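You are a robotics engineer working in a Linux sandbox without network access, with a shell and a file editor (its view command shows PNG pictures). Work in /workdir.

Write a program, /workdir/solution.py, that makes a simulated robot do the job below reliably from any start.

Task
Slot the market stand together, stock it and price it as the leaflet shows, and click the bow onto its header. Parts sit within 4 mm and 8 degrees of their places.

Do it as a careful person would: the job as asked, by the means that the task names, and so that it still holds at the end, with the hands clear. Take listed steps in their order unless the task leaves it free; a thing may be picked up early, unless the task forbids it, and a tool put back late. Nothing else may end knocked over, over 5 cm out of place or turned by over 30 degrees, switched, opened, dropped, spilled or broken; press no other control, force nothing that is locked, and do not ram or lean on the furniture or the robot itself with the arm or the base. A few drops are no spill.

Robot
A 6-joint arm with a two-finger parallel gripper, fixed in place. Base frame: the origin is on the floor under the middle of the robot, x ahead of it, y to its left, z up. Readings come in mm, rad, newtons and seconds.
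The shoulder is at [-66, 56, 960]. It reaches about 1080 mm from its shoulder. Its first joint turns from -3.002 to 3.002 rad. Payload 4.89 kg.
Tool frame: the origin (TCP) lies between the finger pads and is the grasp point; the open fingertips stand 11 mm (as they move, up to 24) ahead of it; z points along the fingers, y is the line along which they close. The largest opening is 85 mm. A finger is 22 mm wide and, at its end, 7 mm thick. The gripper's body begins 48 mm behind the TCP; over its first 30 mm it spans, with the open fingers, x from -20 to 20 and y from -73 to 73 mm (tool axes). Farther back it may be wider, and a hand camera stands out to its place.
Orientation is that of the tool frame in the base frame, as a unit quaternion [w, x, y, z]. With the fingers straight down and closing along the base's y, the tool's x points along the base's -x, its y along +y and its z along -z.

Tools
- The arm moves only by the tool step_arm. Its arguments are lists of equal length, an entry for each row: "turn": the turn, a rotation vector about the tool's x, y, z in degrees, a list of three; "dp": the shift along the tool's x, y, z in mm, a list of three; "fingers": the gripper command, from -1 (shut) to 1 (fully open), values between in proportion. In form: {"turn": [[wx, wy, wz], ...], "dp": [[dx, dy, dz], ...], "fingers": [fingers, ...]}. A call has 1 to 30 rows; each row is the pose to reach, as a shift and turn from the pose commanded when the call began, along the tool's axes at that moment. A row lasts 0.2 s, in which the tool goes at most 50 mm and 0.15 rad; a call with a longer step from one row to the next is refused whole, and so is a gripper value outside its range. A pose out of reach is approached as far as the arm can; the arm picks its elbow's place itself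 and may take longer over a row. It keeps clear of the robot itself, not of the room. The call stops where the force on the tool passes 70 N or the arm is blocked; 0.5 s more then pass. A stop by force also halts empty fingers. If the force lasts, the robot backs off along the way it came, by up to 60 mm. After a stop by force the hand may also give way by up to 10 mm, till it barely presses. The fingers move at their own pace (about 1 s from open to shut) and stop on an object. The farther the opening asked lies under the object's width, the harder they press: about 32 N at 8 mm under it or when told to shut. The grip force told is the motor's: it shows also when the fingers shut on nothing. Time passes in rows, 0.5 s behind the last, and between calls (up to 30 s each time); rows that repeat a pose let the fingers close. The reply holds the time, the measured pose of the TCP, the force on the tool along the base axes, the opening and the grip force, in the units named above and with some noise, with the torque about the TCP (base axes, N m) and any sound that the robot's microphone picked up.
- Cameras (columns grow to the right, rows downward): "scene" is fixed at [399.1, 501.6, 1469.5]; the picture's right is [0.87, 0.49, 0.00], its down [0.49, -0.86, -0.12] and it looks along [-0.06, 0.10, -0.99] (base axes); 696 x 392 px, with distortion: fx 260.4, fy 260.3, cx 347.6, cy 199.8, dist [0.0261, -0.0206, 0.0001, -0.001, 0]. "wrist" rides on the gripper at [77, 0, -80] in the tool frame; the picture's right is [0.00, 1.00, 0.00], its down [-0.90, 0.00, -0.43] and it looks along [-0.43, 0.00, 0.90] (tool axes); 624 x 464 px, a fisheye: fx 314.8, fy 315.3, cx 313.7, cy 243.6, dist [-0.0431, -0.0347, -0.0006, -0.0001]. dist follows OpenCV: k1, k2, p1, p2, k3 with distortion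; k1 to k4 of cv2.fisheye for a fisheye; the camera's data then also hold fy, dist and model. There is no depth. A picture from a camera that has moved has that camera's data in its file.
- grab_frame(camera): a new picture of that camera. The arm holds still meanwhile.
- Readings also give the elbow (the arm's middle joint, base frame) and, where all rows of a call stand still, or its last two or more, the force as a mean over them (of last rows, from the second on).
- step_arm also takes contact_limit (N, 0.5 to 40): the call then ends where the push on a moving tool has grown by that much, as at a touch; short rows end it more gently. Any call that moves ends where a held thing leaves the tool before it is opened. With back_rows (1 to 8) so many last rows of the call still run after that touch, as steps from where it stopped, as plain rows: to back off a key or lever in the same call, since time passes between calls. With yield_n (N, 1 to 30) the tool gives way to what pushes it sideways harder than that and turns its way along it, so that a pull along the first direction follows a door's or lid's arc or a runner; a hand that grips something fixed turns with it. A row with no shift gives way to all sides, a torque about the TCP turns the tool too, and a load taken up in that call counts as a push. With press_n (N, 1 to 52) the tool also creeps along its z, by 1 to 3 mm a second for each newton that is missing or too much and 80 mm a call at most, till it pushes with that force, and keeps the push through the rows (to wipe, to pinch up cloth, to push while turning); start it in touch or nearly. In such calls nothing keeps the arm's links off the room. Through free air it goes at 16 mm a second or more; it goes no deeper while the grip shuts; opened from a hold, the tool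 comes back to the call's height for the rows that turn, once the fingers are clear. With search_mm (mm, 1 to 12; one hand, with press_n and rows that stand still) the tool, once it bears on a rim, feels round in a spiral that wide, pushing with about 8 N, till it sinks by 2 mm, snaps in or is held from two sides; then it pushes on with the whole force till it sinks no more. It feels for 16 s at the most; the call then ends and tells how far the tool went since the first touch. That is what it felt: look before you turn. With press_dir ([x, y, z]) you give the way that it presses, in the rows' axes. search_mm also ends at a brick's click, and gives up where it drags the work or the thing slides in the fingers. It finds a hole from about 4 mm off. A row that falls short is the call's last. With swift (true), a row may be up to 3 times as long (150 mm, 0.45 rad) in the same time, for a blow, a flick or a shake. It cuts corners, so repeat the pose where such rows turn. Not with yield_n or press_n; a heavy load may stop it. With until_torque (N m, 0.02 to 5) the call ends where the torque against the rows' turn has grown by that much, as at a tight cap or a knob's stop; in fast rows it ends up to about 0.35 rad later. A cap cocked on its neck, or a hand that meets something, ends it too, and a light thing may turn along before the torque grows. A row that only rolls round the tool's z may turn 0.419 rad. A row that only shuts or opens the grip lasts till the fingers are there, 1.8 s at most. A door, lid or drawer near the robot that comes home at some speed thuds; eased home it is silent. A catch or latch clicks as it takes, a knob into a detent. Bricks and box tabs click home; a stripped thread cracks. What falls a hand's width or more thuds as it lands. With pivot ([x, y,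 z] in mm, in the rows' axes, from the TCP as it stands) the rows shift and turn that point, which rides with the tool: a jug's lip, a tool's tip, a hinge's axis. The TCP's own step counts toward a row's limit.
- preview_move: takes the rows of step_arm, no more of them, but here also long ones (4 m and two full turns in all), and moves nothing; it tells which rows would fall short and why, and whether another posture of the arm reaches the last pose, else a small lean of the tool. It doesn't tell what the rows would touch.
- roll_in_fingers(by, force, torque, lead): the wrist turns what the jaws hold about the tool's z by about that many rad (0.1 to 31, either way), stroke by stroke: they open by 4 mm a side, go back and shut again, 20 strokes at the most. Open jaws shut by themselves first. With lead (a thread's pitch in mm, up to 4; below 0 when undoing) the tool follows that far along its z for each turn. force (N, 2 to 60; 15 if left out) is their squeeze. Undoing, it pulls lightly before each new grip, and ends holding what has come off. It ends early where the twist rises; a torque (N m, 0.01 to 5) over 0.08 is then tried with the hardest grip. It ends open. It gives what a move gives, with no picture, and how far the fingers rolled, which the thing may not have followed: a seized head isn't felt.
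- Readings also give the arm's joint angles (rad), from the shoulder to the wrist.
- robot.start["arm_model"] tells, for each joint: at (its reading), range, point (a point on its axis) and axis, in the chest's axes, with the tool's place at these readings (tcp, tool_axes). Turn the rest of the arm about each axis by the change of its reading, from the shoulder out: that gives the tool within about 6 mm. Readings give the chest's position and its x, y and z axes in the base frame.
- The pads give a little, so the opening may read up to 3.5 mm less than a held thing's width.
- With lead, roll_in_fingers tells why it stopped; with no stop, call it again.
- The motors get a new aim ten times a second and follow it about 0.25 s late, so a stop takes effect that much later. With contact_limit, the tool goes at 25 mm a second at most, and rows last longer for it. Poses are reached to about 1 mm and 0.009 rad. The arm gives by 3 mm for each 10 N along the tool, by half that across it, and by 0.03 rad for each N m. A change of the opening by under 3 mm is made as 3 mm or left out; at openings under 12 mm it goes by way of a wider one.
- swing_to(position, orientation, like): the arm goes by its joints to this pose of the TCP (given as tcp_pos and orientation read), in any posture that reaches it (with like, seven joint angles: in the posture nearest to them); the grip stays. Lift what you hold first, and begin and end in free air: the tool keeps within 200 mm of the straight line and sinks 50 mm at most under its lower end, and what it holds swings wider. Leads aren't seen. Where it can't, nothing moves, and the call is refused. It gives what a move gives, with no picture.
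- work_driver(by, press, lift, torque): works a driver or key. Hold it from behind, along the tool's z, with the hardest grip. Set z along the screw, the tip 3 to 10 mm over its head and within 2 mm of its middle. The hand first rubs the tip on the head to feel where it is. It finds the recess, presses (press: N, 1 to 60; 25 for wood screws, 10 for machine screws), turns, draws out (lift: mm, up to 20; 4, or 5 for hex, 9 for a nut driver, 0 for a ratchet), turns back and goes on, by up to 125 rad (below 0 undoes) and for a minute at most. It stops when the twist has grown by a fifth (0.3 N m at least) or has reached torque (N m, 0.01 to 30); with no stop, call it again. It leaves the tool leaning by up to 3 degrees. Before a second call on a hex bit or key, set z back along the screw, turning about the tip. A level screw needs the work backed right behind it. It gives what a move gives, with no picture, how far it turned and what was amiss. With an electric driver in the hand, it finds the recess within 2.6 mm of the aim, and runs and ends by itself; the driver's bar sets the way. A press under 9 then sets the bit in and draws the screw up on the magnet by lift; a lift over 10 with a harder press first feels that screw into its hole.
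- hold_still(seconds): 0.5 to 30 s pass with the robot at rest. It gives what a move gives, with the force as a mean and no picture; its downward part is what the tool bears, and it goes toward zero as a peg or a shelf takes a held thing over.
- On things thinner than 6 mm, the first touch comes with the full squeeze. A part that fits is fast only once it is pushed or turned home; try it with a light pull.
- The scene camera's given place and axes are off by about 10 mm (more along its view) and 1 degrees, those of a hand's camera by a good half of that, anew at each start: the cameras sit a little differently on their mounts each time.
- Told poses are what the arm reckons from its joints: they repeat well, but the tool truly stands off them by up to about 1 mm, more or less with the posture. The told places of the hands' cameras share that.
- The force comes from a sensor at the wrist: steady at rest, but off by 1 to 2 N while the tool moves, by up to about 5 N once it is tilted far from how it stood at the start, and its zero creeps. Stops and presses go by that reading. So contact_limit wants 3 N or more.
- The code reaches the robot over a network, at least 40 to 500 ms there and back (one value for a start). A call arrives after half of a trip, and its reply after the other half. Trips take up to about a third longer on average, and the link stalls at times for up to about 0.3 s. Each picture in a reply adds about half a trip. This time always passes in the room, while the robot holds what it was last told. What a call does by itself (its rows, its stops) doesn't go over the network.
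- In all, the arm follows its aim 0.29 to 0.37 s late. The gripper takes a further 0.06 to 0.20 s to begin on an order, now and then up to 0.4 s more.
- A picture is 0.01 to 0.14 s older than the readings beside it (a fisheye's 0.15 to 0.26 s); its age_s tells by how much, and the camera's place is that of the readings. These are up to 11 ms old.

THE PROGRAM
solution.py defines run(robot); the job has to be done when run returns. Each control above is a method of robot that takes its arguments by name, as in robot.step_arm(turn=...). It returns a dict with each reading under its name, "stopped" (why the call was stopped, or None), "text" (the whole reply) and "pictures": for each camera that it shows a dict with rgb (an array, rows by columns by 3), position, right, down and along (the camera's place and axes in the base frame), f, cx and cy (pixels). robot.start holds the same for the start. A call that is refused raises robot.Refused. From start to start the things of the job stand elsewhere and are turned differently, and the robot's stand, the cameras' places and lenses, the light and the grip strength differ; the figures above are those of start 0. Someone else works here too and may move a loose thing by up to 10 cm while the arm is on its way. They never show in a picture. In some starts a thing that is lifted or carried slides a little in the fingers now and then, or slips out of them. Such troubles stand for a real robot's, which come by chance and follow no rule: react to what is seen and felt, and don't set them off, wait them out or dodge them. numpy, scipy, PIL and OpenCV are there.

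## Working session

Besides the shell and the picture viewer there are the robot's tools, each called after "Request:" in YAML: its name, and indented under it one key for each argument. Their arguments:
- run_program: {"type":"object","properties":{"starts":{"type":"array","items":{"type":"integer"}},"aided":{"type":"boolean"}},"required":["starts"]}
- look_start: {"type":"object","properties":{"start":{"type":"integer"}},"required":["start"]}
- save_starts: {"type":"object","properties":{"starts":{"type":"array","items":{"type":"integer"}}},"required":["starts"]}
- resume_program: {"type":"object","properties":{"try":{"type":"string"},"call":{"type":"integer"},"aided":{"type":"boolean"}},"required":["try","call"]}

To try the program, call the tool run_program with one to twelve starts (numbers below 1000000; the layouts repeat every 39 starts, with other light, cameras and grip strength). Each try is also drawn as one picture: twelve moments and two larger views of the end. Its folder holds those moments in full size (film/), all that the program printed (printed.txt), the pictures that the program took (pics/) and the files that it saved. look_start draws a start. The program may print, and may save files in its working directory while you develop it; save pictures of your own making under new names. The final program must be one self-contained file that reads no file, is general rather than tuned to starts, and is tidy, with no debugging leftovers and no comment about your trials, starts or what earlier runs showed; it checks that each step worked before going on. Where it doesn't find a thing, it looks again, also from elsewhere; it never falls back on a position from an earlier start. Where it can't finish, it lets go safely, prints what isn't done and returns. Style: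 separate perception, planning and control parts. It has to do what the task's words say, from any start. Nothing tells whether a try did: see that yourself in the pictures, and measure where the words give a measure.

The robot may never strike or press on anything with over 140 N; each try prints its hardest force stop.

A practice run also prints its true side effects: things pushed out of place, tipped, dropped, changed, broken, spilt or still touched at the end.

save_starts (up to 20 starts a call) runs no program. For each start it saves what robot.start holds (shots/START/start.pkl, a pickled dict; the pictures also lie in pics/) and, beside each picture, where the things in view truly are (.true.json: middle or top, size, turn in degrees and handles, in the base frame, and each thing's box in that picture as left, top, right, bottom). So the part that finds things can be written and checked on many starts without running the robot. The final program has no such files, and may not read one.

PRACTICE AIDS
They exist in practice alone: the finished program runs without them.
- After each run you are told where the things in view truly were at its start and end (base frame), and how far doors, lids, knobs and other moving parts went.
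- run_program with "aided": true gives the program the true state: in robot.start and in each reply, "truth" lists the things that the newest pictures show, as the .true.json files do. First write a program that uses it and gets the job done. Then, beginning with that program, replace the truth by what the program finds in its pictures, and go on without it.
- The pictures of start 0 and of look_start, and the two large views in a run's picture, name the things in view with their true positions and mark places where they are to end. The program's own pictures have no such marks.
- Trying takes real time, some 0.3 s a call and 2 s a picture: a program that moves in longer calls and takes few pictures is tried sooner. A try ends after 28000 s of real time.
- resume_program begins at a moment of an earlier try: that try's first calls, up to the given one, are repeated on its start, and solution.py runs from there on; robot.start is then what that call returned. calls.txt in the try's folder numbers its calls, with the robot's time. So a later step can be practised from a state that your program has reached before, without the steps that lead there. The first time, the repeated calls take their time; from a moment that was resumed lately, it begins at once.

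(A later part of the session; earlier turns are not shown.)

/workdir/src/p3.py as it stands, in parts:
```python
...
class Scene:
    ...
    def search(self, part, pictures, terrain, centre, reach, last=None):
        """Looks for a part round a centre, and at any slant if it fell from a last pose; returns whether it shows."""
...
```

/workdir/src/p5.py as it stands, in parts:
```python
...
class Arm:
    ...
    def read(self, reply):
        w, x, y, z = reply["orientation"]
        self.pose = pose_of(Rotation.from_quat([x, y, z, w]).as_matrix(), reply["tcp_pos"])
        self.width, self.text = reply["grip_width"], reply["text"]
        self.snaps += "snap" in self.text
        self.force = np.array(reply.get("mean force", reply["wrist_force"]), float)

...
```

Request:
run_program:
  starts: [200111,200398,300052,300093,300133,300174,300217,300258,300298,300316,300341,300385]

```text
start 200111: the program ran to its end; ended at 1302 s after 940 calls; force stops 0; side effects: none; picture: runs/063_start200111/film.png
truly, at the start (base frame, mm): plywood stand base middle [315.0, 663.0, 769.0], turned -39.0 degrees; stepped side middle [455.0, 516.0, 884.0], turned -39.0 degrees; stepped side middle [483.0, 493.0, 884.0], turned -39.0 degrees; pink header board middle [662.0, 567.0, 799.0], turned -39.0 degrees; teal name strip middle [643.0, 544.0, 781.0], turned -39.0 degrees; white stand shelf middle [52.0, 822.0, 783.0], turned -45.0 degrees; pink bath fizzer middle [543.0, 387.0, 790.0], turned -39.0 degrees; blue bath fizzer middle [590.0, 347.0, 790.0], turned -39.0 degrees; yellow bath fizzer middle [495.0, 426.0, 790.0], turned -39.0 degrees; yellow price card middle [500.0, 350.0, 792.0], turned -39.0 degrees; white stand shelf middle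 [112.0, 882.0, 783.0], turned -45.0 degrees; green votive candle middle [632.0, 398.0, 793.0], turned -39.0 degrees; orange votive candle middle [536.0, 477.0, 793.0], turned -39.0 degrees; purple votive candle middle [584.0, 438.0, 793.0], turned -39.0 degrees; green price card middle [544.0, 314.0, 792.0], turned -39.0 degrees; white stand shelf middle [172.0, 943.0, 783.0], turned -45.0 degrees
truly, at the end (base frame, mm): plywood stand base middle [315.0, 662.0, 769.0], turned -39.0 degrees; stepped side middle [227.0, 732.0, 883.0], turned -39.0 degrees; stepped side middle [402.0, 591.0, 883.0], turned -39.0 degrees; pink header board middle [380.0, 742.0, 992.0], turned -39.0 degrees; teal name strip middle [250.0, 580.0, 794.0], turned -39.0 degrees; white stand shelf middle [275.0, 612.0, 815.0], turned -39.0 degrees; pink bath fizzer middle [213.0, 661.0, 835.0], turned 21.0 degrees; blue bath fizzer middle [255.0, 628.0, 835.0], turned 111.0 degrees; yellow bath fizzer middle [296.0, 595.0, 835.0], turned 22.0 degrees; yellow price card middle [330.0, 556.0, 836.0], turned -39.0 degrees; white stand shelf middle [313.0, 660.0, 850.0], turned -39.0 degrees; green votive candle middle [253.0, 709.0, 872.0], turned -38.0 degrees; orange votive candle middle [293.0, 675.0, 872.0], turned -41.0 degrees; purple votive candle middle [334.0, 642.0, 872.0], turned -38.0 degrees; green price card middle [369.0, 604.0, 871.0], turned -39.0 degrees; white stand shelf middle [352.0, 708.0, 885.0], turned -39.0 degrees
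calls 940 pics 129 cpu 76 time 1302.3

start 200398: the program ran to its end; ended at 1254 s after 960 calls; force stops 0; side effects: none; picture: runs/063_start200398/film.png
truly, at the start (base frame, mm): plywood stand base middle [398.0, 661.0, 769.0], turned -45.0 degrees; stepped side middle [522.0, 534.0, 884.0], turned -45.0 degrees; stepped side middle [548.0, 508.0, 884.0], turned -45.0 degrees; pink header board middle [733.0, 564.0, 799.0], turned -45.0 degrees; teal name strip middle [713.0, 543.0, 781.0], turned -45.0 degrees; white stand shelf middle [133.0, 808.0, 783.0], turned -44.0 degrees; pink bath fizzer middle [597.0, 396.0, 790.0], turned -45.0 degrees; blue bath fizzer middle [641.0, 352.0, 790.0], turned -45.0 degrees; yellow bath fizzer middle [553.0, 440.0, 790.0], turned -45.0 degrees; yellow price card middle [550.0, 364.0, 792.0], turned -45.0 degrees; white stand shelf middle [192.0, 869.0, 783.0], turned -44.0 degrees; green votive candle middle [687.0, 399.0, 793.0], turned -45.0 degrees; orange votive candle middle [600.0, 486.0, 793.0], turned -45.0 degrees; purple votive candle middle [643.0, 443.0, 793.0], turned -45.0 degrees; green price card middle [591.0, 323.0, 792.0], turned -45.0 degrees; white stand shelf middle [251.0, 930.0, 783.0], turned -44.0 degrees
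truly, at the end (base frame, mm): plywood stand base middle [398.0, 661.0, 769.0], turned -45.0 degrees; stepped side middle [476.0, 581.0, 883.0], turned -45.0 degrees; stepped side middle [318.0, 739.0, 883.0], turned -45.0 degrees; pink header board middle [471.0, 733.0, 992.0], turned -45.0 degrees; teal name strip middle [324.0, 586.0, 794.0], turned -45.0 degrees; white stand shelf middle [353.0, 616.0, 815.0], turned -45.0 degrees; pink bath fizzer middle [298.0, 671.0, 835.0], turned 16.0 degrees; blue bath fizzer middle [334.0, 635.0, 835.0], turned -134.0 degrees; yellow bath fizzer middle [372.0, 598.0, 835.0], turned -47.0 degrees; yellow price card middle [403.0, 554.0, 836.0], turned -45.0 degrees; white stand shelf middle [396.0, 659.0, 850.0], turned -45.0 degrees; green votive candle middle [340.0, 715.0, 872.0], turned -45.0 degrees; orange votive candle middle [377.0, 677.0, 872.0], turned -47.0 degrees; purple votive candle middle [414.0, 641.0, 872.0], turned -45.0 degrees; green price card middle [446.0, 599.0, 871.0], turned -45.0 degrees; white stand shelf middle [440.0, 702.0, 885.0], turned -45.0 degrees
calls 960 pics 139 cpu 96 time 1253.9

start 300052: the program ran to its end; ended at 1246 s after 979 calls; force stops 0; side effects: none; picture: runs/063_start300052/film.png
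truly, at the start (base frame, mm): plywood stand base middle [297.0, 707.0, 769.0], turned -45.0 degrees; stepped side middle [416.0, 569.0, 884.0], turned -45.0 degrees; stepped side middle [442.0, 543.0, 884.0], turned -45.0 degrees; pink header board middle [627.0, 599.0, 799.0], turned -45.0 degrees; teal name strip middle [607.0, 578.0, 781.0], turned -45.0 degrees; white stand shelf middle [16.0, 858.0, 783.0], turned -45.0 degrees; pink bath fizzer middle [491.0, 431.0, 790.0], turned -45.0 degrees; blue bath fizzer middle [526.0, 379.0, 790.0], turned 151.0 degrees; yellow bath fizzer middle [447.0, 475.0, 790.0], turned -45.0 degrees; yellow price card middle [444.0, 399.0, 792.0], turned -45.0 degrees; white stand shelf middle [76.0, 918.0, 783.0], turned -45.0 degrees; green votive candle middle [581.0, 434.0, 793.0], turned -45.0 degrees; orange votive candle middle [494.0, 522.0, 793.0], turned -45.0 degrees; purple votive candle middle [537.0, 478.0, 793.0], turned -45.0 degrees; green price card middle [485.0, 359.0, 792.0], turned -45.0 degrees; white stand shelf middle [152.0, 945.0, 783.0], turned -45.0 degrees
truly, at the end (base frame, mm): plywood stand base middle [297.0, 707.0, 769.0], turned -45.0 degrees; stepped side middle [376.0, 627.0, 883.0], turned -45.0 degrees; stepped side middle [217.0, 785.0, 883.0], turned -45.0 degrees; pink header board middle [370.0, 780.0, 992.0], turned -45.0 degrees; teal name strip middle [223.0, 632.0, 794.0], turned -45.0 degrees; white stand shelf middle [251.0, 662.0, 815.0], turned -45.0 degrees; pink bath fizzer middle [196.0, 716.0, 835.0], turned 16.0 degrees; blue bath fizzer middle [233.0, 680.0, 835.0], turned -179.0 degrees; yellow bath fizzer middle [270.0, 643.0, 835.0], turned -15.0 degrees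; yellow price card middle [300.0, 600.0, 836.0], turned -45.0 degrees; white stand shelf middle [295.0, 706.0, 850.0], turned -45.0 degrees; green votive candle middle [240.0, 760.0, 872.0], turned -44.0 degrees; orange votive candle middle [277.0, 723.0, 872.0], turned -45.0 degrees; purple votive candle middle [313.0, 687.0, 872.0], turned -44.0 degrees; green price card middle [345.0, 644.0, 871.0], turned -45.0 degrees; white stand shelf middle [338.0, 749.0, 885.0], turned -45.0 degrees
calls 979 pics 142 cpu 91 time 1246.0

start 300093: the program ran to its end; ended at 1455 s after 958 calls; force stops 0; side effects: none; picture: runs/063_start300093/film.png
truly, at the start (base frame, mm): plywood stand base middle [475.0, 669.0, 769.0], turned -45.0 degrees; stepped side middle [592.0, 529.0, 884.0], turned -47.0 degrees; stepped side middle [616.0, 503.0, 884.0], turned -47.0 degrees; pink header board middle [804.0, 550.0, 799.0], turned -47.0 degrees; teal name strip middle [782.0, 531.0, 781.0], turned -47.0 degrees; white stand shelf middle [192.0, 823.0, 783.0], turned -45.0 degrees; pink bath fizzer middle [660.0, 389.0, 790.0], turned -47.0 degrees; blue bath fizzer middle [702.0, 343.0, 790.0], turned -47.0 degrees; yellow bath fizzer middle [605.0, 429.0, 790.0], turned -129.0 degrees; yellow price card middle [613.0, 358.0, 792.0], turned -47.0 degrees; white stand shelf middle [252.0, 883.0, 783.0], turned -45.0 degrees; green votive candle middle [751.0, 388.0, 793.0], turned -47.0 degrees; orange votive candle middle [667.0, 479.0, 793.0], turned -47.0 degrees; purple votive candle middle [709.0, 433.0, 793.0], turned -47.0 degrees; green price card middle [651.0, 316.0, 792.0], turned -47.0 degrees; white stand shelf middle [313.0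, 943.0, 783.0], turned -45.0 degrees
truly, at the end (base frame, mm): plywood stand base middle [450.0, 643.0, 769.0], turned -45.0 degrees; stepped side middle [529.0, 564.0, 883.0], turned -45.0 degrees; stepped side middle [370.0, 722.0, 883.0], turned -45.0 degrees; pink header board middle [523.0, 716.0, 992.0], turned -45.0 degrees; teal name strip middle [376.0, 570.0, 794.0], turned -45.0 degrees; white stand shelf middle [404.0, 598.0, 815.0], turned -45.0 degrees; pink bath fizzer middle [349.0, 653.0, 835.0], turned 16.0 degrees; blue bath fizzer middle [386.0, 616.0, 835.0], turned 15.0 degrees; yellow bath fizzer middle [423.0, 579.0, 835.0], turned -97.0 degrees; yellow price card middle [454.0, 538.0, 836.0], turned -45.0 degrees; white stand shelf middle [448.0, 641.0, 850.0], turned -45.0 degrees; green votive candle middle [393.0, 695.0, 872.0], turned -43.0 degrees; orange votive candle middle [430.0, 659.0, 872.0], turned -43.0 degrees; purple votive candle middle [467.0, 622.0, 872.0], turned -44.0 degrees; green price card middle [499.0, 581.0, 871.0], turned -45.0 degrees; white stand shelf middle [493.0, 686.0, 885.0], turned -45.0 degrees
calls 958 pics 138 cpu 84 time 1455.3

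start 300133: the program ran to its end; ended at 1253 s after 922 calls; force stops 0; side effects: none; picture: runs/063_start300133/film.png
truly, at the start (base frame, mm): plywood stand base middle [332.0, 653.0, 769.0], turned -40.0 degrees; stepped side middle [463.0, 531.0, 884.0], turned -45.0 degrees; stepped side middle [488.0, 506.0, 884.0], turned -45.0 degrees; pink header board middle [674.0, 562.0, 799.0], turned -45.0 degrees; teal name strip middle [654.0, 541.0, 781.0], turned -45.0 degrees; white stand shelf middle [39.0, 793.0, 783.0], turned 127.0 degrees; pink bath fizzer middle [538.0, 394.0, 790.0], turned -45.0 degrees; blue bath fizzer middle [582.0, 350.0, 790.0], turned -45.0 degrees; yellow bath fizzer middle [494.0, 438.0, 790.0], turned -45.0 degrees; yellow price card middle [491.0, 362.0, 792.0], turned -45.0 degrees; white stand shelf middle [148.0, 861.0, 783.0], turned -43.0 degrees; green votive candle middle [628.0, 397.0, 793.0], turned -45.0 degrees; orange votive candle middle [540.0, 484.0, 793.0], turned -45.0 degrees; purple votive candle middle [584.0, 441.0, 793.0], turned -45.0 degrees; green price card middle [532.0, 321.0, 792.0], turned -45.0 degrees; white stand shelf middle [172.0, 943.0, 783.0], turned -45.0 degrees
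truly, at the end (base frame, mm): plywood stand base middle [332.0, 653.0, 769.0], turned -40.0 degrees; stepped side middle [417.0, 580.0, 883.0], turned -40.0 degrees; stepped side middle [246.0, 725.0, 883.0], turned -40.0 degrees; pink header board middle [562.0, 739.0, 765.0], turned -41.0 degrees; teal name strip middle [264.0, 573.0, 794.0], turned -40.0 degrees; white stand shelf middle [290.0, 604.0, 815.0], turned -41.0 degrees; pink bath fizzer middle [231.0, 655.0, 835.0], turned 22.0 degrees; blue bath fizzer middle [270.0, 620.0, 835.0], turned -129.0 degrees; yellow bath fizzer middle [310.0, 586.0, 835.0], turned -10.0 degrees; yellow price card middle [343.0, 545.0, 836.0], turned -41.0 degrees; white stand shelf middle [330.0, 651.0, 850.0], turned -40.0 degrees; green votive candle middle [270.0, 701.0, 872.0], turned -37.0 degrees; orange votive candle middle [310.0, 668.0, 872.0], turned -40.0 degrees; purple votive candle middle [351.0, 633.0, 872.0], turned -42.0 degrees; green price card middle [385.0, 595.0, 871.0], turned -40.0 degrees; white stand shelf middle [370.0, 698.0, 885.0], turned -40.0 degrees
Not done: header, as there is no way to take it.
Not done: bow, as what it rests on is missing.
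calls 922 pics 139 cpu 90 time 1253.0

start 300174: the program ran to its end; ended at 1764 s after 991 calls; force stops 0; side effects: none; picture: runs/063_start300174/film.png
truly, at the start (base frame, mm): plywood stand base middle [436.0, 703.0, 769.0], turned -44.0 degrees; stepped side middle [568.0, 581.0, 884.0], turned -50.0 degrees; stepped side middle [591.0, 553.0, 884.0], turned -50.0 degrees; pink header board middle [781.0, 593.0, 799.0], turned -50.0 degrees; teal name strip middle [759.0, 575.0, 781.0], turned -50.0 degrees; white stand shelf middle [159.0, 837.0, 783.0], turned -43.0 degrees; pink bath fizzer middle [631.0, 438.0, 790.0], turned -50.0 degrees; blue bath fizzer middle [671.0, 390.0, 790.0], turned -50.0 degrees; yellow bath fizzer middle [591.0, 485.0, 790.0], turned -50.0 degrees; yellow price card middle [582.0, 409.0, 792.0], turned -50.0 degrees; white stand shelf middle [217.0, 899.0, 783.0], turned -43.0 degrees; green votive candle middle [722.0, 433.0, 793.0], turned -50.0 degrees; orange votive candle middle [641.0, 527.0, 793.0], turned -50.0 degrees; purple votive candle middle [682.0, 480.0, 793.0], turned -50.0 degrees; green price card middle [619.0, 366.0, 792.0], turned -50.0 degrees; white stand shelf middle [275.0, 961.0, 783.0], turned -43.0 degrees
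truly, at the end (base frame, mm): plywood stand base middle [412.0, 677.0, 769.0], turned -44.0 degrees; stepped side middle [491.0, 599.0, 883.0], turned -44.0 degrees; stepped side middle [331.0, 755.0, 883.0], turned -44.0 degrees; pink header board middle [679.0, 649.0, 799.0], turned -49.0 degrees; teal name strip middle [339.0, 602.0, 794.0], turned -44.0 degrees; white stand shelf middle [366.0, 632.0, 815.0], turned -44.0 degrees; pink bath fizzer middle [310.0, 687.0, 835.0], turned 20.0 degrees; blue bath fizzer middle [348.0, 650.0, 835.0], turned 16.0 degrees; yellow bath fizzer middle [385.0, 613.0, 835.0], turned -14.0 degrees; yellow price card middle [417.0, 572.0, 836.0], turned -44.0 degrees; white stand shelf middle [410.0, 676.0, 850.0], turned -44.0 degrees; green votive candle middle [354.0, 731.0, 872.0], turned -43.0 degrees; orange votive candle middle [391.0, 693.0, 872.0], turned -45.0 degrees; purple votive candle middle [427.0, 658.0, 872.0], turned -44.0 degrees; green price card middle [461.0, 616.0, 871.0], turned -45.0 degrees; white stand shelf middle [453.0, 721.0, 885.0], turned -44.0 degrees
Not done: header, as there is no way to take it.
Not done: bow, as what it rests on is missing.
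calls 991 pics 144 cpu 83 time 1763.8

start 300217: the program ran to its end; ended at 1357 s after 955 calls; force stops 0; side effects: stand bow on the floor; picture: runs/063_start300217/film.png
truly, at the start (base frame, mm): plywood stand base middle [403.0, 601.0, 769.0], turned -45.0 degrees; stepped side middle [518.0, 452.0, 884.0], turned -45.0 degrees; stepped side middle [543.0, 426.0, 884.0], turned -45.0 degrees; pink header board middle [729.0, 480.0, 799.0], turned -45.0 degrees; teal name strip middle [708.0, 460.0, 781.0], turned -45.0 degrees; white stand shelf middle [129.0, 709.0, 783.0], turned 145.0 degrees; pink bath fizzer middle [591.0, 314.0, 790.0], turned -45.0 degrees; blue bath fizzer middle [635.0, 270.0, 790.0], turned -45.0 degrees; yellow bath fizzer middle [548.0, 358.0, 790.0], turned -45.0 degrees; yellow price card middle [544.0, 282.0, 792.0], turned -45.0 degrees; white stand shelf middle [182.0, 812.0, 783.0], turned -45.0 degrees; green votive candle middle [682.0, 316.0, 793.0], turned -45.0 degrees; orange votive candle middle [595.0, 404.0, 793.0], turned -45.0 degrees; purple votive candle middle [638.0, 360.0, 793.0], turned -45.0 degrees; green price card middle [584.0, 241.0, 792.0], turned -45.0 degrees; white stand shelf middle [243.0, 872.0, 783.0], turned -45.0 degrees
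truly, at the end (base frame, mm): plywood stand base middle [403.0, 601.0, 769.0], turned -45.0 degrees; stepped side middle [323.0, 679.0, 883.0], turned -45.0 degrees; stepped side middle [481.0, 521.0, 883.0], turned -45.0 degrees; pink header board middle [476.0, 674.0, 992.0], turned -45.0 degrees; teal name strip middle [329.0, 527.0, 794.0], turned -45.0 degrees; white stand shelf middle [401.0, 599.0, 850.0], turned -45.0 degrees; pink bath fizzer middle [302.0, 610.0, 835.0], turned 17.0 degrees; blue bath fizzer middle [339.0, 573.0, 835.0], turned 105.0 degrees; yellow bath fizzer middle [376.0, 536.0, 835.0], turned 16.0 degrees; yellow price card middle [406.0, 493.0, 836.0], turned -45.0 degrees; white stand shelf middle [358.0, 555.0, 815.0], turned -45.0 degrees; green votive candle middle [345.0, 654.0, 872.0], turned -46.0 degrees; orange votive candle middle [381.0, 617.0, 872.0], turned -45.0 degrees; purple votive candle middle [419.0, 580.0, 872.0], turned -46.0 degrees; green price card middle [450.0, 538.0, 871.0], turned -45.0 degrees; white stand shelf middle [445.0, 642.0, 885.0], turned -45.0 degrees
Not done: bow, as it was not found.
calls 955 pics 143 cpu 92 time 1356.8

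start 300258: the program ran to its end; ended at 1494 s after 1137 calls; force stops 0; side effects: none; picture: runs/063_start300258/film.png
truly, at the start (base frame, mm): plywood stand base middle [332.0, 601.0, 769.0], turned -45.0 degrees; stepped side middle [461.0, 468.0, 884.0], turned -49.0 degrees; stepped side middle [485.0, 441.0, 884.0], turned -49.0 degrees; pink header board middle [673.0, 484.0, 799.0], turned -49.0 degrees; teal name strip middle [652.0, 465.0, 781.0], turned -49.0 degrees; white stand shelf middle [52.0, 752.0, 783.0], turned -45.0 degrees; pink bath fizzer middle [526.0, 326.0, 790.0], turned -49.0 degrees; blue bath fizzer middle [567.0, 279.0, 790.0], turned -49.0 degrees; yellow bath fizzer middle [471.0, 358.0, 790.0], turned 54.0 degrees; yellow price card middle [478.0, 297.0, 792.0], turned -49.0 degrees; white stand shelf middle [112.0, 812.0, 783.0], turned -45.0 degrees; green votive candle middle [617.0, 323.0, 793.0], turned -49.0 degrees; orange votive candle middle [535.0, 416.0, 793.0], turned -49.0 degrees; purple votive candle middle [576.0, 369.0, 793.0], turned -49.0 degrees; green price card middle [515.0, 254.0, 792.0], turned -49.0 degrees; white stand shelf middle [172.0, 872.0, 783.0], turned -45.0 degrees
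truly, at the end (base frame, mm): plywood stand base middle [332.0, 601.0, 769.0], turned -45.0 degrees; stepped side middle [411.0, 521.0, 883.0], turned -45.0 degrees; stepped side middle [253.0, 679.0, 883.0], turned -45.0 degrees; pink header board middle [405.0, 674.0, 992.0], turned -45.0 degrees; teal name strip middle [258.0, 527.0, 794.0], turned -45.0 degrees; white stand shelf middle [287.0, 556.0, 815.0], turned -45.0 degrees; pink bath fizzer middle [231.0, 611.0, 835.0], turned 15.0 degrees; blue bath fizzer middle [268.0, 575.0, 835.0], turned 15.0 degrees; yellow bath fizzer middle [306.0, 537.0, 835.0], turned 88.0 degrees; yellow price card middle [337.0, 494.0, 836.0], turned -45.0 degrees; white stand shelf middle [331.0, 599.0, 850.0], turned -45.0 degrees; green votive candle middle [275.0, 654.0, 872.0], turned -39.0 degrees; orange votive candle middle [311.0, 618.0, 872.0], turned -45.0 degrees; purple votive candle middle [349.0, 580.0, 872.0], turned -45.0 degrees; green price card middle [381.0, 539.0, 871.0], turned -45.0 degrees; white stand shelf middle [375.0, 644.0, 885.0], turned -45.0 degrees
calls 1137 pics 183 cpu 129 time 1493.8

start 300298: the program ran to its end; ended at 1319 s after 871 calls; force stops 0; side effects: none; picture: runs/063_start300298/film.png
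truly, at the start (base frame, mm): plywood stand base middle [283.0, 693.0, 769.0], turned -50.0 degrees; stepped side middle [419.0, 567.0, 884.0], turned -48.0 degrees; stepped side middle [443.0, 540.0, 884.0], turned -48.0 degrees; pink header board middle [631.0, 587.0, 799.0], turned -48.0 degrees; teal name strip middle [610.0, 567.0, 781.0], turned -48.0 degrees; white stand shelf middle [10.0, 851.0, 783.0], turned -43.0 degrees; pink bath fizzer middle [487.0, 426.0, 790.0], turned -48.0 degrees; blue bath fizzer middle [529.0, 380.0, 790.0], turned -48.0 degrees; yellow bath fizzer middle [445.0, 471.0, 790.0], turned -48.0 degrees; yellow price card middle [439.0, 396.0, 792.0], turned -48.0 degrees; white stand shelf middle [68.0, 913.0, 783.0], turned -43.0 degrees; green votive candle middle [592.0, 404.0, 793.0], turned -141.0 degrees; orange votive candle middle [494.0, 516.0, 793.0], turned -48.0 degrees; purple votive candle middle [536.0, 470.0, 793.0], turned -48.0 degrees; green price card middle [477.0, 353.0, 792.0], turned -48.0 degrees; white stand shelf middle [125.0, 976.0, 783.0], turned -43.0 degrees
truly, at the end (base frame, mm): plywood stand base middle [283.0, 693.0, 769.0], turned -50.0 degrees; stepped side middle [355.0, 607.0, 883.0], turned -50.0 degrees; stepped side middle [209.0, 778.0, 883.0], turned -50.0 degrees; pink header board middle [361.0, 759.0, 992.0], turned -50.0 degrees; teal name strip middle [203.0, 624.0, 794.0], turned -49.0 degrees; white stand shelf middle [234.0, 651.0, 815.0], turned -50.0 degrees; pink bath fizzer middle [183.0, 711.0, 835.0], turned 10.0 degrees; blue bath fizzer middle [217.0, 671.0, 835.0], turned -79.0 degrees; yellow bath fizzer middle [251.0, 631.0, 835.0], turned -19.0 degrees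; yellow price card middle [279.0, 586.0, 836.0], turned -49.0 degrees; white stand shelf middle [281.0, 691.0, 850.0], turned -49.0 degrees; green votive candle middle [229.0, 750.0, 872.0], turned -142.0 degrees; orange votive candle middle [264.0, 710.0, 872.0], turned -50.0 degrees; purple votive candle middle [297.0, 672.0, 872.0], turned -49.0 degrees; green price card middle [325.0, 627.0, 871.0], turned -49.0 degrees; white stand shelf middle [328.0, 731.0, 885.0], turned -50.0 degrees
calls 871 pics 121 cpu 64 time 1318.8

start 300316: the program ran to its end; ended at 1441 s after 1094 calls; force stops 0; side effects: none; picture: runs/063_start300316/film.png
truly, at the start (base frame, mm): plywood stand base middle [398.0, 661.0, 769.0], turned -45.0 degrees; stepped side middle [522.0, 534.0, 884.0], turned -45.0 degrees; stepped side middle [548.0, 508.0, 884.0], turned -45.0 degrees; pink header board middle [733.0, 564.0, 799.0], turned -45.0 degrees; teal name strip middle [713.0, 543.0, 781.0], turned -45.0 degrees; white stand shelf middle [133.0, 808.0, 783.0], turned -44.0 degrees; pink bath fizzer middle [597.0, 396.0, 790.0], turned -45.0 degrees; blue bath fizzer middle [641.0, 352.0, 790.0], turned -45.0 degrees; yellow bath fizzer middle [553.0, 440.0, 790.0], turned -45.0 degrees; yellow price card middle [550.0, 364.0, 792.0], turned -45.0 degrees; white stand shelf middle [192.0, 869.0, 783.0], turned -44.0 degrees; green votive candle middle [687.0, 399.0, 793.0], turned -45.0 degrees; orange votive candle middle [600.0, 486.0, 793.0], turned -45.0 degrees; purple votive candle middle [643.0, 443.0, 793.0], turned -45.0 degrees; green price card middle [591.0, 323.0, 792.0], turned -45.0 degrees; white stand shelf middle [251.0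, 930.0, 783.0], turned -44.0 degrees
truly, at the end (base frame, mm): plywood stand base middle [398.0, 661.0, 769.0], turned -45.0 degrees; stepped side middle [477.0, 582.0, 883.0], turned -45.0 degrees; stepped side middle [319.0, 741.0, 883.0], turned -45.0 degrees; pink header board middle [472.0, 734.0, 992.0], turned -45.0 degrees; teal name strip middle [324.0, 587.0, 794.0], turned -45.0 degrees; white stand shelf middle [353.0, 617.0, 815.0], turned -45.0 degrees; pink bath fizzer middle [297.0, 672.0, 835.0], turned 16.0 degrees; blue bath fizzer middle [334.0, 636.0, 835.0], turned -133.0 degrees; yellow bath fizzer middle [372.0, 598.0, 835.0], turned 15.0 degrees; yellow price card middle [402.0, 557.0, 836.0], turned -45.0 degrees; white stand shelf middle [397.0, 660.0, 850.0], turned -45.0 degrees; green votive candle middle [342.0, 716.0, 872.0], turned -43.0 degrees; orange votive candle middle [379.0, 679.0, 872.0], turned -45.0 degrees; purple votive candle middle [415.0, 642.0, 872.0], turned -95.0 degrees; green price card middle [446.0, 599.0, 871.0], turned -45.0 degrees; white stand shelf middle [440.0, 704.0, 885.0], turned -45.0 degrees
calls 1094 pics 158 cpu 84 time 1441.3

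start 300341: the program ran to its end; ended at 1290 s after 871 calls; force stops 0; side effects: none; picture: runs/063_start300341/film.png
truly, at the start (base frame, mm): plywood stand base middle [315.0, 663.0, 769.0], turned -39.0 degrees; stepped side middle [455.0, 516.0, 884.0], turned -39.0 degrees; stepped side middle [483.0, 493.0, 884.0], turned -39.0 degrees; pink header board middle [662.0, 567.0, 799.0], turned -39.0 degrees; teal name strip middle [643.0, 544.0, 781.0], turned -39.0 degrees; white stand shelf middle [52.0, 822.0, 783.0], turned -45.0 degrees; pink bath fizzer middle [543.0, 387.0, 790.0], turned -39.0 degrees; blue bath fizzer middle [590.0, 347.0, 790.0], turned -39.0 degrees; yellow bath fizzer middle [495.0, 426.0, 790.0], turned -39.0 degrees; yellow price card middle [500.0, 350.0, 792.0], turned -39.0 degrees; white stand shelf middle [112.0, 882.0, 783.0], turned -45.0 degrees; green votive candle middle [632.0, 398.0, 793.0], turned -39.0 degrees; orange votive candle middle [536.0, 477.0, 793.0], turned -39.0 degrees; purple votive candle middle [584.0, 438.0, 793.0], turned -39.0 degrees; green price card middle [544.0, 314.0, 792.0], turned -39.0 degrees; white stand shelf middle [172.0, 943.0, 783.0], turned -45.0 degrees
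truly, at the end (base frame, mm): plywood stand base middle [315.0, 663.0, 769.0], turned -39.0 degrees; stepped side middle [401.0, 591.0, 883.0], turned -39.0 degrees; stepped side middle [227.0, 732.0, 883.0], turned -39.0 degrees; pink header board middle [379.0, 743.0, 992.0], turned -39.0 degrees; teal name strip middle [249.0, 581.0, 794.0], turned -39.0 degrees; white stand shelf middle [274.0, 612.0, 815.0], turned -39.0 degrees; pink bath fizzer middle [213.0, 661.0, 835.0], turned 22.0 degrees; blue bath fizzer middle [253.0, 629.0, 835.0], turned -128.0 degrees; yellow bath fizzer middle [295.0, 595.0, 835.0], turned 20.0 degrees; yellow price card middle [330.0, 557.0, 836.0], turned -39.0 degrees; white stand shelf middle [313.0, 660.0, 850.0], turned -39.0 degrees; green votive candle middle [252.0, 708.0, 872.0], turned -37.0 degrees; orange votive candle middle [292.0, 677.0, 872.0], turned -38.0 degrees; purple votive candle middle [333.0, 643.0, 872.0], turned -40.0 degrees; green price card middle [369.0, 605.0, 871.0], turned -39.0 degrees; white stand shelf middle [351.0, 708.0, 885.0], turned -39.0 degrees
calls 871 pics 119 cpu 68 time 1289.4

start 300385: the program ran to its end; ended at 1443 s after 994 calls; force stops 0; side effects: none; picture: runs/063_start300385/film.png
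truly, at the start (base frame, mm): plywood stand base middle [314.0, 671.0, 769.0], turned -43.0 degrees; stepped side middle [441.0, 516.0, 884.0], turned -42.0 degrees; stepped side middle [467.0, 492.0, 884.0], turned -42.0 degrees; pink header board middle [650.0, 556.0, 799.0], turned -42.0 degrees; teal name strip middle [631.0, 535.0, 781.0], turned -42.0 degrees; white stand shelf middle [25.0, 838.0, 783.0], turned -43.0 degrees; pink bath fizzer middle [521.0, 382.0, 790.0], turned -42.0 degrees; blue bath fizzer middle [567.0, 341.0, 790.0], turned -42.0 degrees; yellow bath fizzer middle [476.0, 424.0, 790.0], turned -42.0 degrees; yellow price card middle [476.0, 348.0, 792.0], turned -42.0 degrees; white stand shelf middle [83.0, 900.0, 783.0], turned -43.0 degrees; green votive candle middle [612.0, 389.0, 793.0], turned -42.0 degrees; orange votive candle middle [520.0, 473.0, 793.0], turned -42.0 degrees; purple votive candle middle [566.0, 431.0, 793.0], turned -42.0 degrees; green price card middle [519.0, 310.0, 792.0], turned -42.0 degrees; white stand shelf middle [140.0, 963.0, 783.0], turned -43.0 degrees
truly, at the end (base frame, mm): plywood stand base middle [314.0, 671.0, 769.0], turned -43.0 degrees; stepped side middle [396.0, 594.0, 883.0], turned -43.0 degrees; stepped side middle [232.0, 747.0, 883.0], turned -43.0 degrees; pink header board middle [385.0, 746.0, 992.0], turned -43.0 degrees; teal name strip middle [244.0, 594.0, 794.0], turned -43.0 degrees; white stand shelf middle [271.0, 624.0, 815.0], turned -43.0 degrees; pink bath fizzer middle [213.0, 677.0, 835.0], turned 22.0 degrees; blue bath fizzer middle [251.0, 642.0, 835.0], turned -133.0 degrees; yellow bath fizzer middle [290.0, 606.0, 835.0], turned 19.0 degrees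; yellow price card middle [322.0, 566.0, 836.0], turned -43.0 degrees; white stand shelf middle [313.0, 668.0, 850.0], turned -43.0 degrees; green votive candle middle [256.0, 721.0, 872.0], turned -41.0 degrees; orange votive candle middle [294.0, 685.0, 872.0], turned -45.0 degrees; purple votive candle middle [332.0, 650.0, 872.0], turned -45.0 degrees; green price card middle [364.0, 610.0, 871.0], turned -43.0 degrees; white stand shelf middle [355.0, 714.0, 885.0], turned -43.0 degrees
calls 994 pics 142 cpu 87 time 1443.1
```

```bash
cd /workdir && cp -r src src_bak_063; for d in runs/063_*; do echo "${d##*start}: $(grep -E '^(SET|DROP|STRAIGHTEN|PULL)' $d/log.txt | cut -c1-42 | tr '\n' ';' | cut -c1-420)"; done; echo; echo == 300133; sed -n '/FILL header/,$p' runs/063_start300133/log.txt | grep -v "^   pic" | head -22 | cut -c1-170
```

```text
200111: SET it has shifted in the fingers;
200398: SET TEST of the survey's second try;SET it is not where it was seen;SET it does not sit right;STRAIGHTEN green card lean 9.7 0 [-0. -0. ;
300052: SET it does not sit right;STRAIGHTEN yellow card lean -10.3 0 [ -0. ;SET it does not sit right;STRAIGHTEN green card lean -10.8 0 [ -0.  ;SET it does not sit right;
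300093: PULL front shelf [-28.4 -28.2  -0. ] cost ;SET it does not sit right;
300133: SET it does not sit right;DROP header [149.1 171.7 148.1] [ 0.1 -0.1;SET it slipped out of the fingers;SET there is no way to take it;SET there is no way to take it;SET not done header there is no way to tak;SET not done bow what it rests on is missi;
300174: PULL middle shelf [-27.9 -28.7  -0. ] cost;DROP blue card [224.1 -48.7  43.2] [-3.2  ;SET it slipped out of the fingers;DROP header [203.2 162.8  77.7] [ 3.4  0.2;SET it slipped out of the fingers;SET there is no way to take it;SET there is no way to take it;SET not done header there is no way to tak;SET not done bow what it rests on is missi;
300217: SET astray purple candle 0.0;SET things have been moved;DROP bow [ 435.9 -104.7   24. ] [ 0.6  0.2;SET it slipped out of the fingers;SET it was not found;SET it was not found;SET not done bow it was not found;
300258: SET TEST of the survey's second try;DROP middle shelf [-272.4  -15.2   83.8] [;SET it slipped out of the fingers;DROP green candle [396.9   4.   62.1] [ 0.;SET it slipped out of the fingers;DROP green lotion [251.2 -20.5  42.5] [ 0.;SET it slipped out of the fingers;SET it does not sit right;STRAIGHTEN green card lean 5.9 0 [ -0.  -0;
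300298: SET it does not sit right;STRAIGHTEN yellow card lean -7.1 0 [ -0.  ;
300316: SET it has shifted in the fingers;SET it met something on the way;DROP yellow card [226.5 -66.6  43.7] [-3.4;SET it slipped out of the fingers;
300341: 
300385: DROP back shelf [-256.5   56.1  150.4] [ 7;SET it slipped out of the fingers;SET it has slid down to its cap;

== 300133
FILL header after call 804
pulls header [(0.5, 0, 0)]
MOVE header cost 0.5 [ 0.  0. 36.] 0 20.0 [  0.  -0. -78.]
  confirm header 0.76 1.0 [ 0.  -0.1  0. ] [ 0.1 -0.  -0. ]
  confirm header 0.63 0.99 [-0.  -0.2  0. ] [0.1 0.  0.2]
  confirm header 0.66 0.99 [ 0.   0.1 -0. ] [-0.1 -0.  -0.1]
  gripped header 5.9 [-0.3 -0.   0.1] [ 0.1 -0.2 -0. ]
  in hand 0.78 [0.  0.3 1.8] [ 0.1 -0.3  0.2] 0.78 0.89
!! call 823 1095.4 [557.0, 687.7, 970.2] 0.0 heard: thud
!! call 823 1095.4 [557.0, 687.7, 970.2] 0.0 stopped in row 4: the held thing left the tool; the commanded pose is now the measured one
DROP header [149.1 171.7 148.1] [ 0.1 -0.1 -2.8]
SET it slipped out of the fingers
  follow tray 0.70 0.70 [-0.4  0.3  0. ] [0.  0.  0.1]
  confirm header 0.07 0.04 [ 0.5 -1.3  0. ] [ 0.5 -0.   0.1]
  search header 0.64 0.82 [-202.3  154.7    4.6] [-91.   -2.5   3.3]
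  confirm header 0.07 0.03 [-2.1 -0.3  0. ] [-0.7  0.  -0.1]
  search header 0.69 0.81 [-202.4  154.     5.2] [-90.5  -2.6   3.4]
final review
  follow base 0.59 0.59 [ 0.3 -0.2 -0. ] [0. 0. 0.]
  misfit name strip 0.73 0.87 [-0.4 -0.9  1. ] [-0.4 -0.3 -0.2]
  misfit pink fizzer 0.65 0.99 [0.1 1.7 0.6] [ 0.7 -0.8 60. ]
  misfit blue fizzer 0.68 0.99 [-0.9  0.9 -0.1] [ -0.1   1.  -90. ]
```

```bash
cd /workdir && echo == 300174; grep pulls runs/063_start300174/log.txt | cut -c1-260; sed -n '/FILL header/,$p' runs/063_start300174/log.txt | head -62 | cut -c1-150; echo == 300217; sed -n '/FILL bow/,$p' runs/063_start300217/log.txt | head -16 | cut -c1-170
```

```text
== 300174
pulls name strip [(1.3, 0, 0)]
pulls header [(100.0, 0, 0), (102.0, 20, 0), (8.2, 40, 0), (12.0, 0, 25), (11.0, 20, 25)]
pulls header [(4.6, 0, 0)]
FILL header after call 886
pulls header [(4.6, 0, 0)]
MOVE header cost 4.6 [-23.   0.  37.] 6 30.452846326765346 [  4.  20. -78.]
   pic 120 call 891 t 1568.4
  confirm header 0.65 0.75 [-1.2 -0.1 -0. ] [-0.2 -0.  -0.2]
   pic 121 call 895 t 1574.2
  confirm header 0.63 0.72 [ 0.  -0.1 -0. ] [-0. -0.  0.]
  confirm header 0.63 0.73 [-0.2 -0.  -0. ] [-0.  0. -0.]
  gripped header 6.1 [-0.2 -0.2  0.1] [-0.4  0.  -0. ]
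   pic 122 call 900 t 1581.4
  in hand 0.65 [ 0.2 -0.2  1.2] [-0.1 -0.2 -0. ] 0.65 0.68
!! call 904 1589.6 [659.5, 662.2, 898.3] 0.0 stopped in row 4: the held thing left the tool; the commanded pose is now the measured one
DROP header [203.2 162.8  77.7] [ 3.4  0.2 -3.8]
SET it slipped out of the fingers
   pic 123 call 909 t 1598.8
   pic 124 call 913 t 1605.2
   pic 125 call 917 t 1612.8
  follow tray 0.75 0.75 [-2.4 -0.2  0. ] [0.  0.  0.1]
  confirm header 0.03 0.08 [ 0.3 -0.9 -0. ] [-0.4  0.   0.3]
  search header 0.48 0.87 [-107.9   94.1   70.1] [-171.    -0.7    0.5]
   pic 126 call 921 t 1622.7
   pic 127 call 925 t 1628.7
   pic 128 call 929 t 1635.3
   pic 129 call 933 t 1641.8
  confirm header 0.08 0.09 [-0.  -4.8  0. ] [-1.8  0.   0.5]
  search header 0.42 0.84 [-108.9   93.9   70.5] [-170.6   -0.5   -0.1]
final review
   pic 130 call 937 t 1654.3
   pic 131 call 941 t 1661.7
   pic 132 call 945 t 1667.9
  follow base 0.64 0.64 [ 0.  -1.1 -0. ] [0.  0.  0.1]
  misfit name strip 0.70 0.86 [ 0.3 -1.1  1.4] [-0.5 -0.1 -0. ]
  misfit pink fizzer 0.66 0.98 [-0.7 -0.9  2. ] [-1.2  2.  60.1]
  misfit blue fizzer 0.72 1.0 [0.7 2.2 0.7] [ 0.5 -2.3 60. ]
  misfit yellow fizzer 0.71 0.99 [-0.2  0.9  0.8] [ 0.8  0.4 29.9]
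  misfit green candle 0.68 0.87 [-0.8 -1.2  0.5] [-1.7  0.9  0.1]
  misfit orange candle 0.68 0.64 [ 0.2 -1.6  0.5] [-0.9 -0.2  0.1]
  misfit purple candle 0.71 0.81 [-1.8 -1.8  0.4] [-1.2  0.4  0.1]
  misfit blue lotion 0.64 0.81 [-0.1  2.9  1. ] [ 2.3  1.3 -0. ]
  misfit pink lotion 0.62 0.78 [0.3 2.8 1.3] [ 2.6  1.  -0. ]
  misfit green lotion 0.63 0.67 [0.7 3.4 1.3] [ 2.8  0.5 -0. ]
  misfit yellow card 0.49 0.6 [ 0.1  4.6 -0. ] [ 4.4 -0.   0.4]
   pic 133 call 949 t 1676.4
  misfit yellow card 0.78 0.8 [ 0.3 -0.5  0.1] [-1.4 -0.  -0. ]
  confirm yellow card 0.78 0.8 [-0.   0.1  0. ] [-0.2 -0.   0. ]
  misfit green card 0.63 0.94 [-0.3 -0.8  0.1] [-1.7  0.  -1.2]
  misfit blue card 0.72 0.94 [-0.8 -1.   0.2] [-2.4  0.1 -0.8]
SET there is no way to take it
   pic 134 call 953 t 1684.5
   pic 135 call 957 t 1690.8
   pic 136 call 961 t 1698.4
  follow tray 0.71 0.71 [-2.5  0.1 -0. ] [0.  0.  0.1]
  confirm header 0.03 0.08 [ 0.4 -0.2 -0. ] [-0.1  0.   0. ]
  search header 0.63 0.84 [-108.7   94.1   70.4] [-179.8   -0.6   -0. ]
   pic 137 call 965 t 1708.6
   pic 138 call 969 t 1714.6
   pic 139 call 973 t 1721.1
   pic 140 call 977 t 1727.9
  confirm header 0.05 0.07 [-0.1 -2.7 -0. ] [-1.  -0.   0.5]
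  search header 0.60 0.83 [-109.    93.8   70.7] [-179.8   -0.4   -0.2]
SET there is no way to take it
final review
== 300217
FILL bow after call 837
MOVE bow cost 0.1 [ 0.  0. 29.] 0 85 [ 0. -0. 10.]
   pic 115 call 841 t 1168.2
  confirm bow 0.55 0.98 [-0.3  0.7 -0. ] [-0.   0.1  0.2]
   pic 116 call 845 t 1172.6
  confirm bow 0.55 1.0 [ 0.3  0.1 -0. ] [-0.1  0.   0. ]
  confirm bow 0.53 0.99 [-0.1 -0.   0. ] [-0.1  0.   0. ]
  gripped bow 65.3 [ 0.4 -0.4 -0.4] [-0.1  0.1 -0.1]
!! call 848 1177.0 [635.8, 215.7, 831.2] 68.0 stopped in row 2: the held thing left the tool; the commanded pose is now the measured one
DROP bow [ 435.9 -104.7   24. ] [ 0.6  0.2 89.8]
SET it slipped out of the fingers
!! call 850 1181.7 [627.7, 212.6, 1024.5] 85.2 heard: thud, thud
   pic 117 call 853 t 1183.6
   pic 118 call 857 t 1188.5
   pic 119 call 861 t 1194.7
  follow tray 0.81 0.81 [ 0.4 -0.9 -0. ] [ 0.   0.  -0.2]
```

```bash
cd /workdir && cat > dev/u4.py <<'EOF'
import glob,re
for d in sorted(glob.glob('runs/0[3-6]*')):
    try: L=open(d+'/log.txt').read().split('\n'); S={int(l.split()[0]):l for l in open(d+'/steps.txt')}
    except Exception: continue
    if any('INDUCED' in l for l in L): continue
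    nd=[l[13:] for l in L if l.startswith('SET not done')]
    for i,l in enumerate(L):
        if l.startswith('DROP'):
            m=re.search(r'call (\d+)',L[i-1])
            if not m: continue
            k=int(m.group(1)); name=l[5:l.index('[')].strip()
            def wf(k):
                if k not in S: return '-'
                m=re.search(r'-> \[(.*?)\] \[.*?\] \[.*?\] (\S+) (\S+)',S[k]); return '%s/%s@%.0f'%(m.group(2),m.group(3),float(m.group(1).split(',')[2]))
            print(d[5:].replace('start',''),name,re.sub(r'\s+',' ',re.sub(r'\.\d?','',l[l.index('['):l.index(']')+1])),*[wf(j) for j in (k-1,k,k+1)],'FAIL' if any(x.startswith(name) for x in nd) else '')
EOF
python3 dev/u4.py
```

```text
034_1351 bow [ 423 -105 40] 75.7/32.8@818 64.4/0.0@791 85.1/0.1@791 
034_1442 back shelf [-330 120 35] 57.4/28.5@812 0.0/19.1@816 0.0/16.0@858 
034_1502 header [ 61 72 211] 8.0/37.6@971 0.0/29.1@1032 0.0/30.4@1032 FAIL
034_1551 green lotion [416 147 78] 39.9/28.7@833 0.0/7.4@888 0.0/16.9@947 
036_1201 bow [ 508 -121 28] 66.0/4.2@788 64.7/0.0@804 64.7/0.0@844 FAIL
036_1502 middle shelf [-244 -92 81] 56.1/37.4@812 26.9/1.6@862 0.0/30.4@881 
038_2623 header [268 150 29] 6.1/20.3@849 0.0/17.9@850 0.0/18.2@850 FAIL
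040_3999 pink fizzer [143 -63 83] 40.1/36.1@850 7.5/1.0@878 0.0/30.0@962 
040_3999 orange candle [180 3 81] 39.4/35.8@836 2.0/1.0@887 0.0/27.3@887 
040_3999 green lotion [141 33 156] 39.4/36.0@841 11.2/0.8@967 0.0/29.8@1017 
044_5101 bow [ 465 -128 31] 64.8/4.3@790 64.1/4.2@808 65.2/0.0@998 
044_5148 right side [213 7 42 ] - 0.0/29.1@890 0.0/28.9@1019 
044_5148 back shelf [-259 -26 110] 55.9/35.9@813 0.0/26.9@891 0.0/27.0@998 
044_5189 middle shelf [-260 -40 84] 56.0/22.4@812 6.0/1.5@866 0.0/18.1@998 
044_5229 middle shelf [-219 -57 105] 56.0/34.7@812 24.1/1.5@886 0.0/27.2@998 
044_5229 green candle [218 -69 41] 39.5/33.8@836 3.9/1.2@849 0.0/28.0@1006 
044_5229 blue lotion [201 47 79] 39.5/34.2@839 3.6/0.9@888 0.0/28.2@1006 
044_5349 middle shelf [-273 -29 92] 55.9/28.3@812 16.7/1.2@872 0.0/19.8@998 
045_5627 middle shelf [-305 -93 32] 56.2/44.3@796 35.9/1.8@813 0.0/32.8@998 
045_5627 purple candle [350 -6 34] 39.8/18.7@837 0.0/36.2@841 0.0/35.9@1006 
045_5667 left side [195 -23 41] - 0.0/24.8@889 0.0/24.2@1018 
045_5667 green card [281 -34 43 ] 1.9/27.8@861 0.0/27.3@860 0.0/27.7@1006 FAIL
045_5747 green card [240 -13 43] 1.9/37.4@860 0.0/35.1@860 0.0/35.5@1006 FAIL
045_5827 blue fizzer [324 -47 46] 40.2/29.5@826 33.1/29.7@842 33.1/30.1@1006 
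045_5827 yellow card [315 -53 43] 2.0/24.1@861 0.0/22.2@861 0.0/21.9@1007 FAIL
045_5869 blue lotion [-79 59 138] - 24.4/8.7@963 24.4/21.5@1116 FAIL
045_5909 pink lotion [185 42 116] 39.6/31.0@839 0.0/17.6@926 0.0/17.9@1018 
054_6192 bow [453 -74 30] 67.9/8.0@790 64.8/0.9@806 64.3/0.1@998 
054_6192 bow [ 0 102 259] 69.6/19.7@1062 64.3/0.1@1063 64.3/0.0@1076 
054_6279 pink fizzer [223 -41 77] 40.2/29.1@850 10.9/1.1@872 0.0/22.6@1018 
054_6279 green lotion [348 91 30] 40.2/29.8@840 0.0/14.3@840 0.0/17.7@1006 
054_6319 middle shelf [-239 -78 82] 56.2/42.8@812 18.4/1.4@863 0.0/26.9@998 
054_6319 back shelf [-267 49 130] 56.9/41.9@812 7.9/1.0@912 0.0/35.2@998 
054_6319 back shelf [-267 3 117] 56.2/42.4@813 9.4/0.7@899 0.0/34.8@998 
054_6319 back shelf [-279 29 127] - 40.3/1.0@908 0.0/33.5@998 
054_6319 yellow card [ 322 -108 24] 2.2/37.6@826 0.0/35.9@842 0.0/35.2@1020 
054_6359 blue card [ 283 -126 24] 2.0/36.3@825 0.0/33.2@842 0.0/33.6@1020 
054_6399 orange candle [194 -15 69] 39.7/25.5@836 0.0/21.1@876 0.0/21.4@1007 
054_6439 blue lotion [-76 60 154] 24.8/37.3@964 24.8/37.8@963 24.8/37.6@1118 FAIL
060_7106 bow [153 10 150] 65.7/2.6@908 65.3/2.8@958 65.3/2.4@1062 
060_7316 name strip [320 130 68] - 0.0/32.9@872 0.0/32.7@1004 
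060_7316 pink fizzer [331 -40 55] - 19.2/1.0@851 0.0/29.0@1006 
060_7316 blue fizzer [247 -53 85] 39.5/0.2@884 0.0/30.4@883 0.0/31.0@1006 
060_7402 bow [ 466 -125 29] 68.3/7.1@791 62.4/0.3@807 65.3/0.0@998 
060_7402 bow [468 -9 24 ] 65.3/1.0@782 66.0/1.8@798 63.7/0.1@998 
063_300133 header [149 171 148] 5.9/38.7@898 0.0/31.8@970 0.0/32.0@1062 FAIL
063_300174 blue card [224 -48 43] 1.9/20.8@860 0.0/21.5@860 0.0/21.0@1007 
063_300174 header [203 162 77] 6.1/25.6@850 0.0/20.5@898 0.0/20.9@1004 FAIL
063_300217 bow [ 435 -104 24 ] 65.3/4.4@823 68.0/11.6@831 64.8/2.3@1025 FAIL
063_300258 middle shelf [-272 -15 83] 56.0/32.1@812 43.1/1.1@864 0.0/26.2@998 
063_300258 green candle [396 4 62] - 5.6/1.6@868 0.0/26.5@1006 
063_300258 green lotion [251 -20 42] 40.0/32.3@841 28.8/0.6@853 25.5/32.8@1006 
063_300316 yellow card [226 -66 43] 2.0/21.7@860 0.0/22.7@860 0.0/23.0@885 
063_300385 back shelf [-256 56 150] 57.5/36.2@862 39.1/1.3@933 0.0/29.6@997 
```

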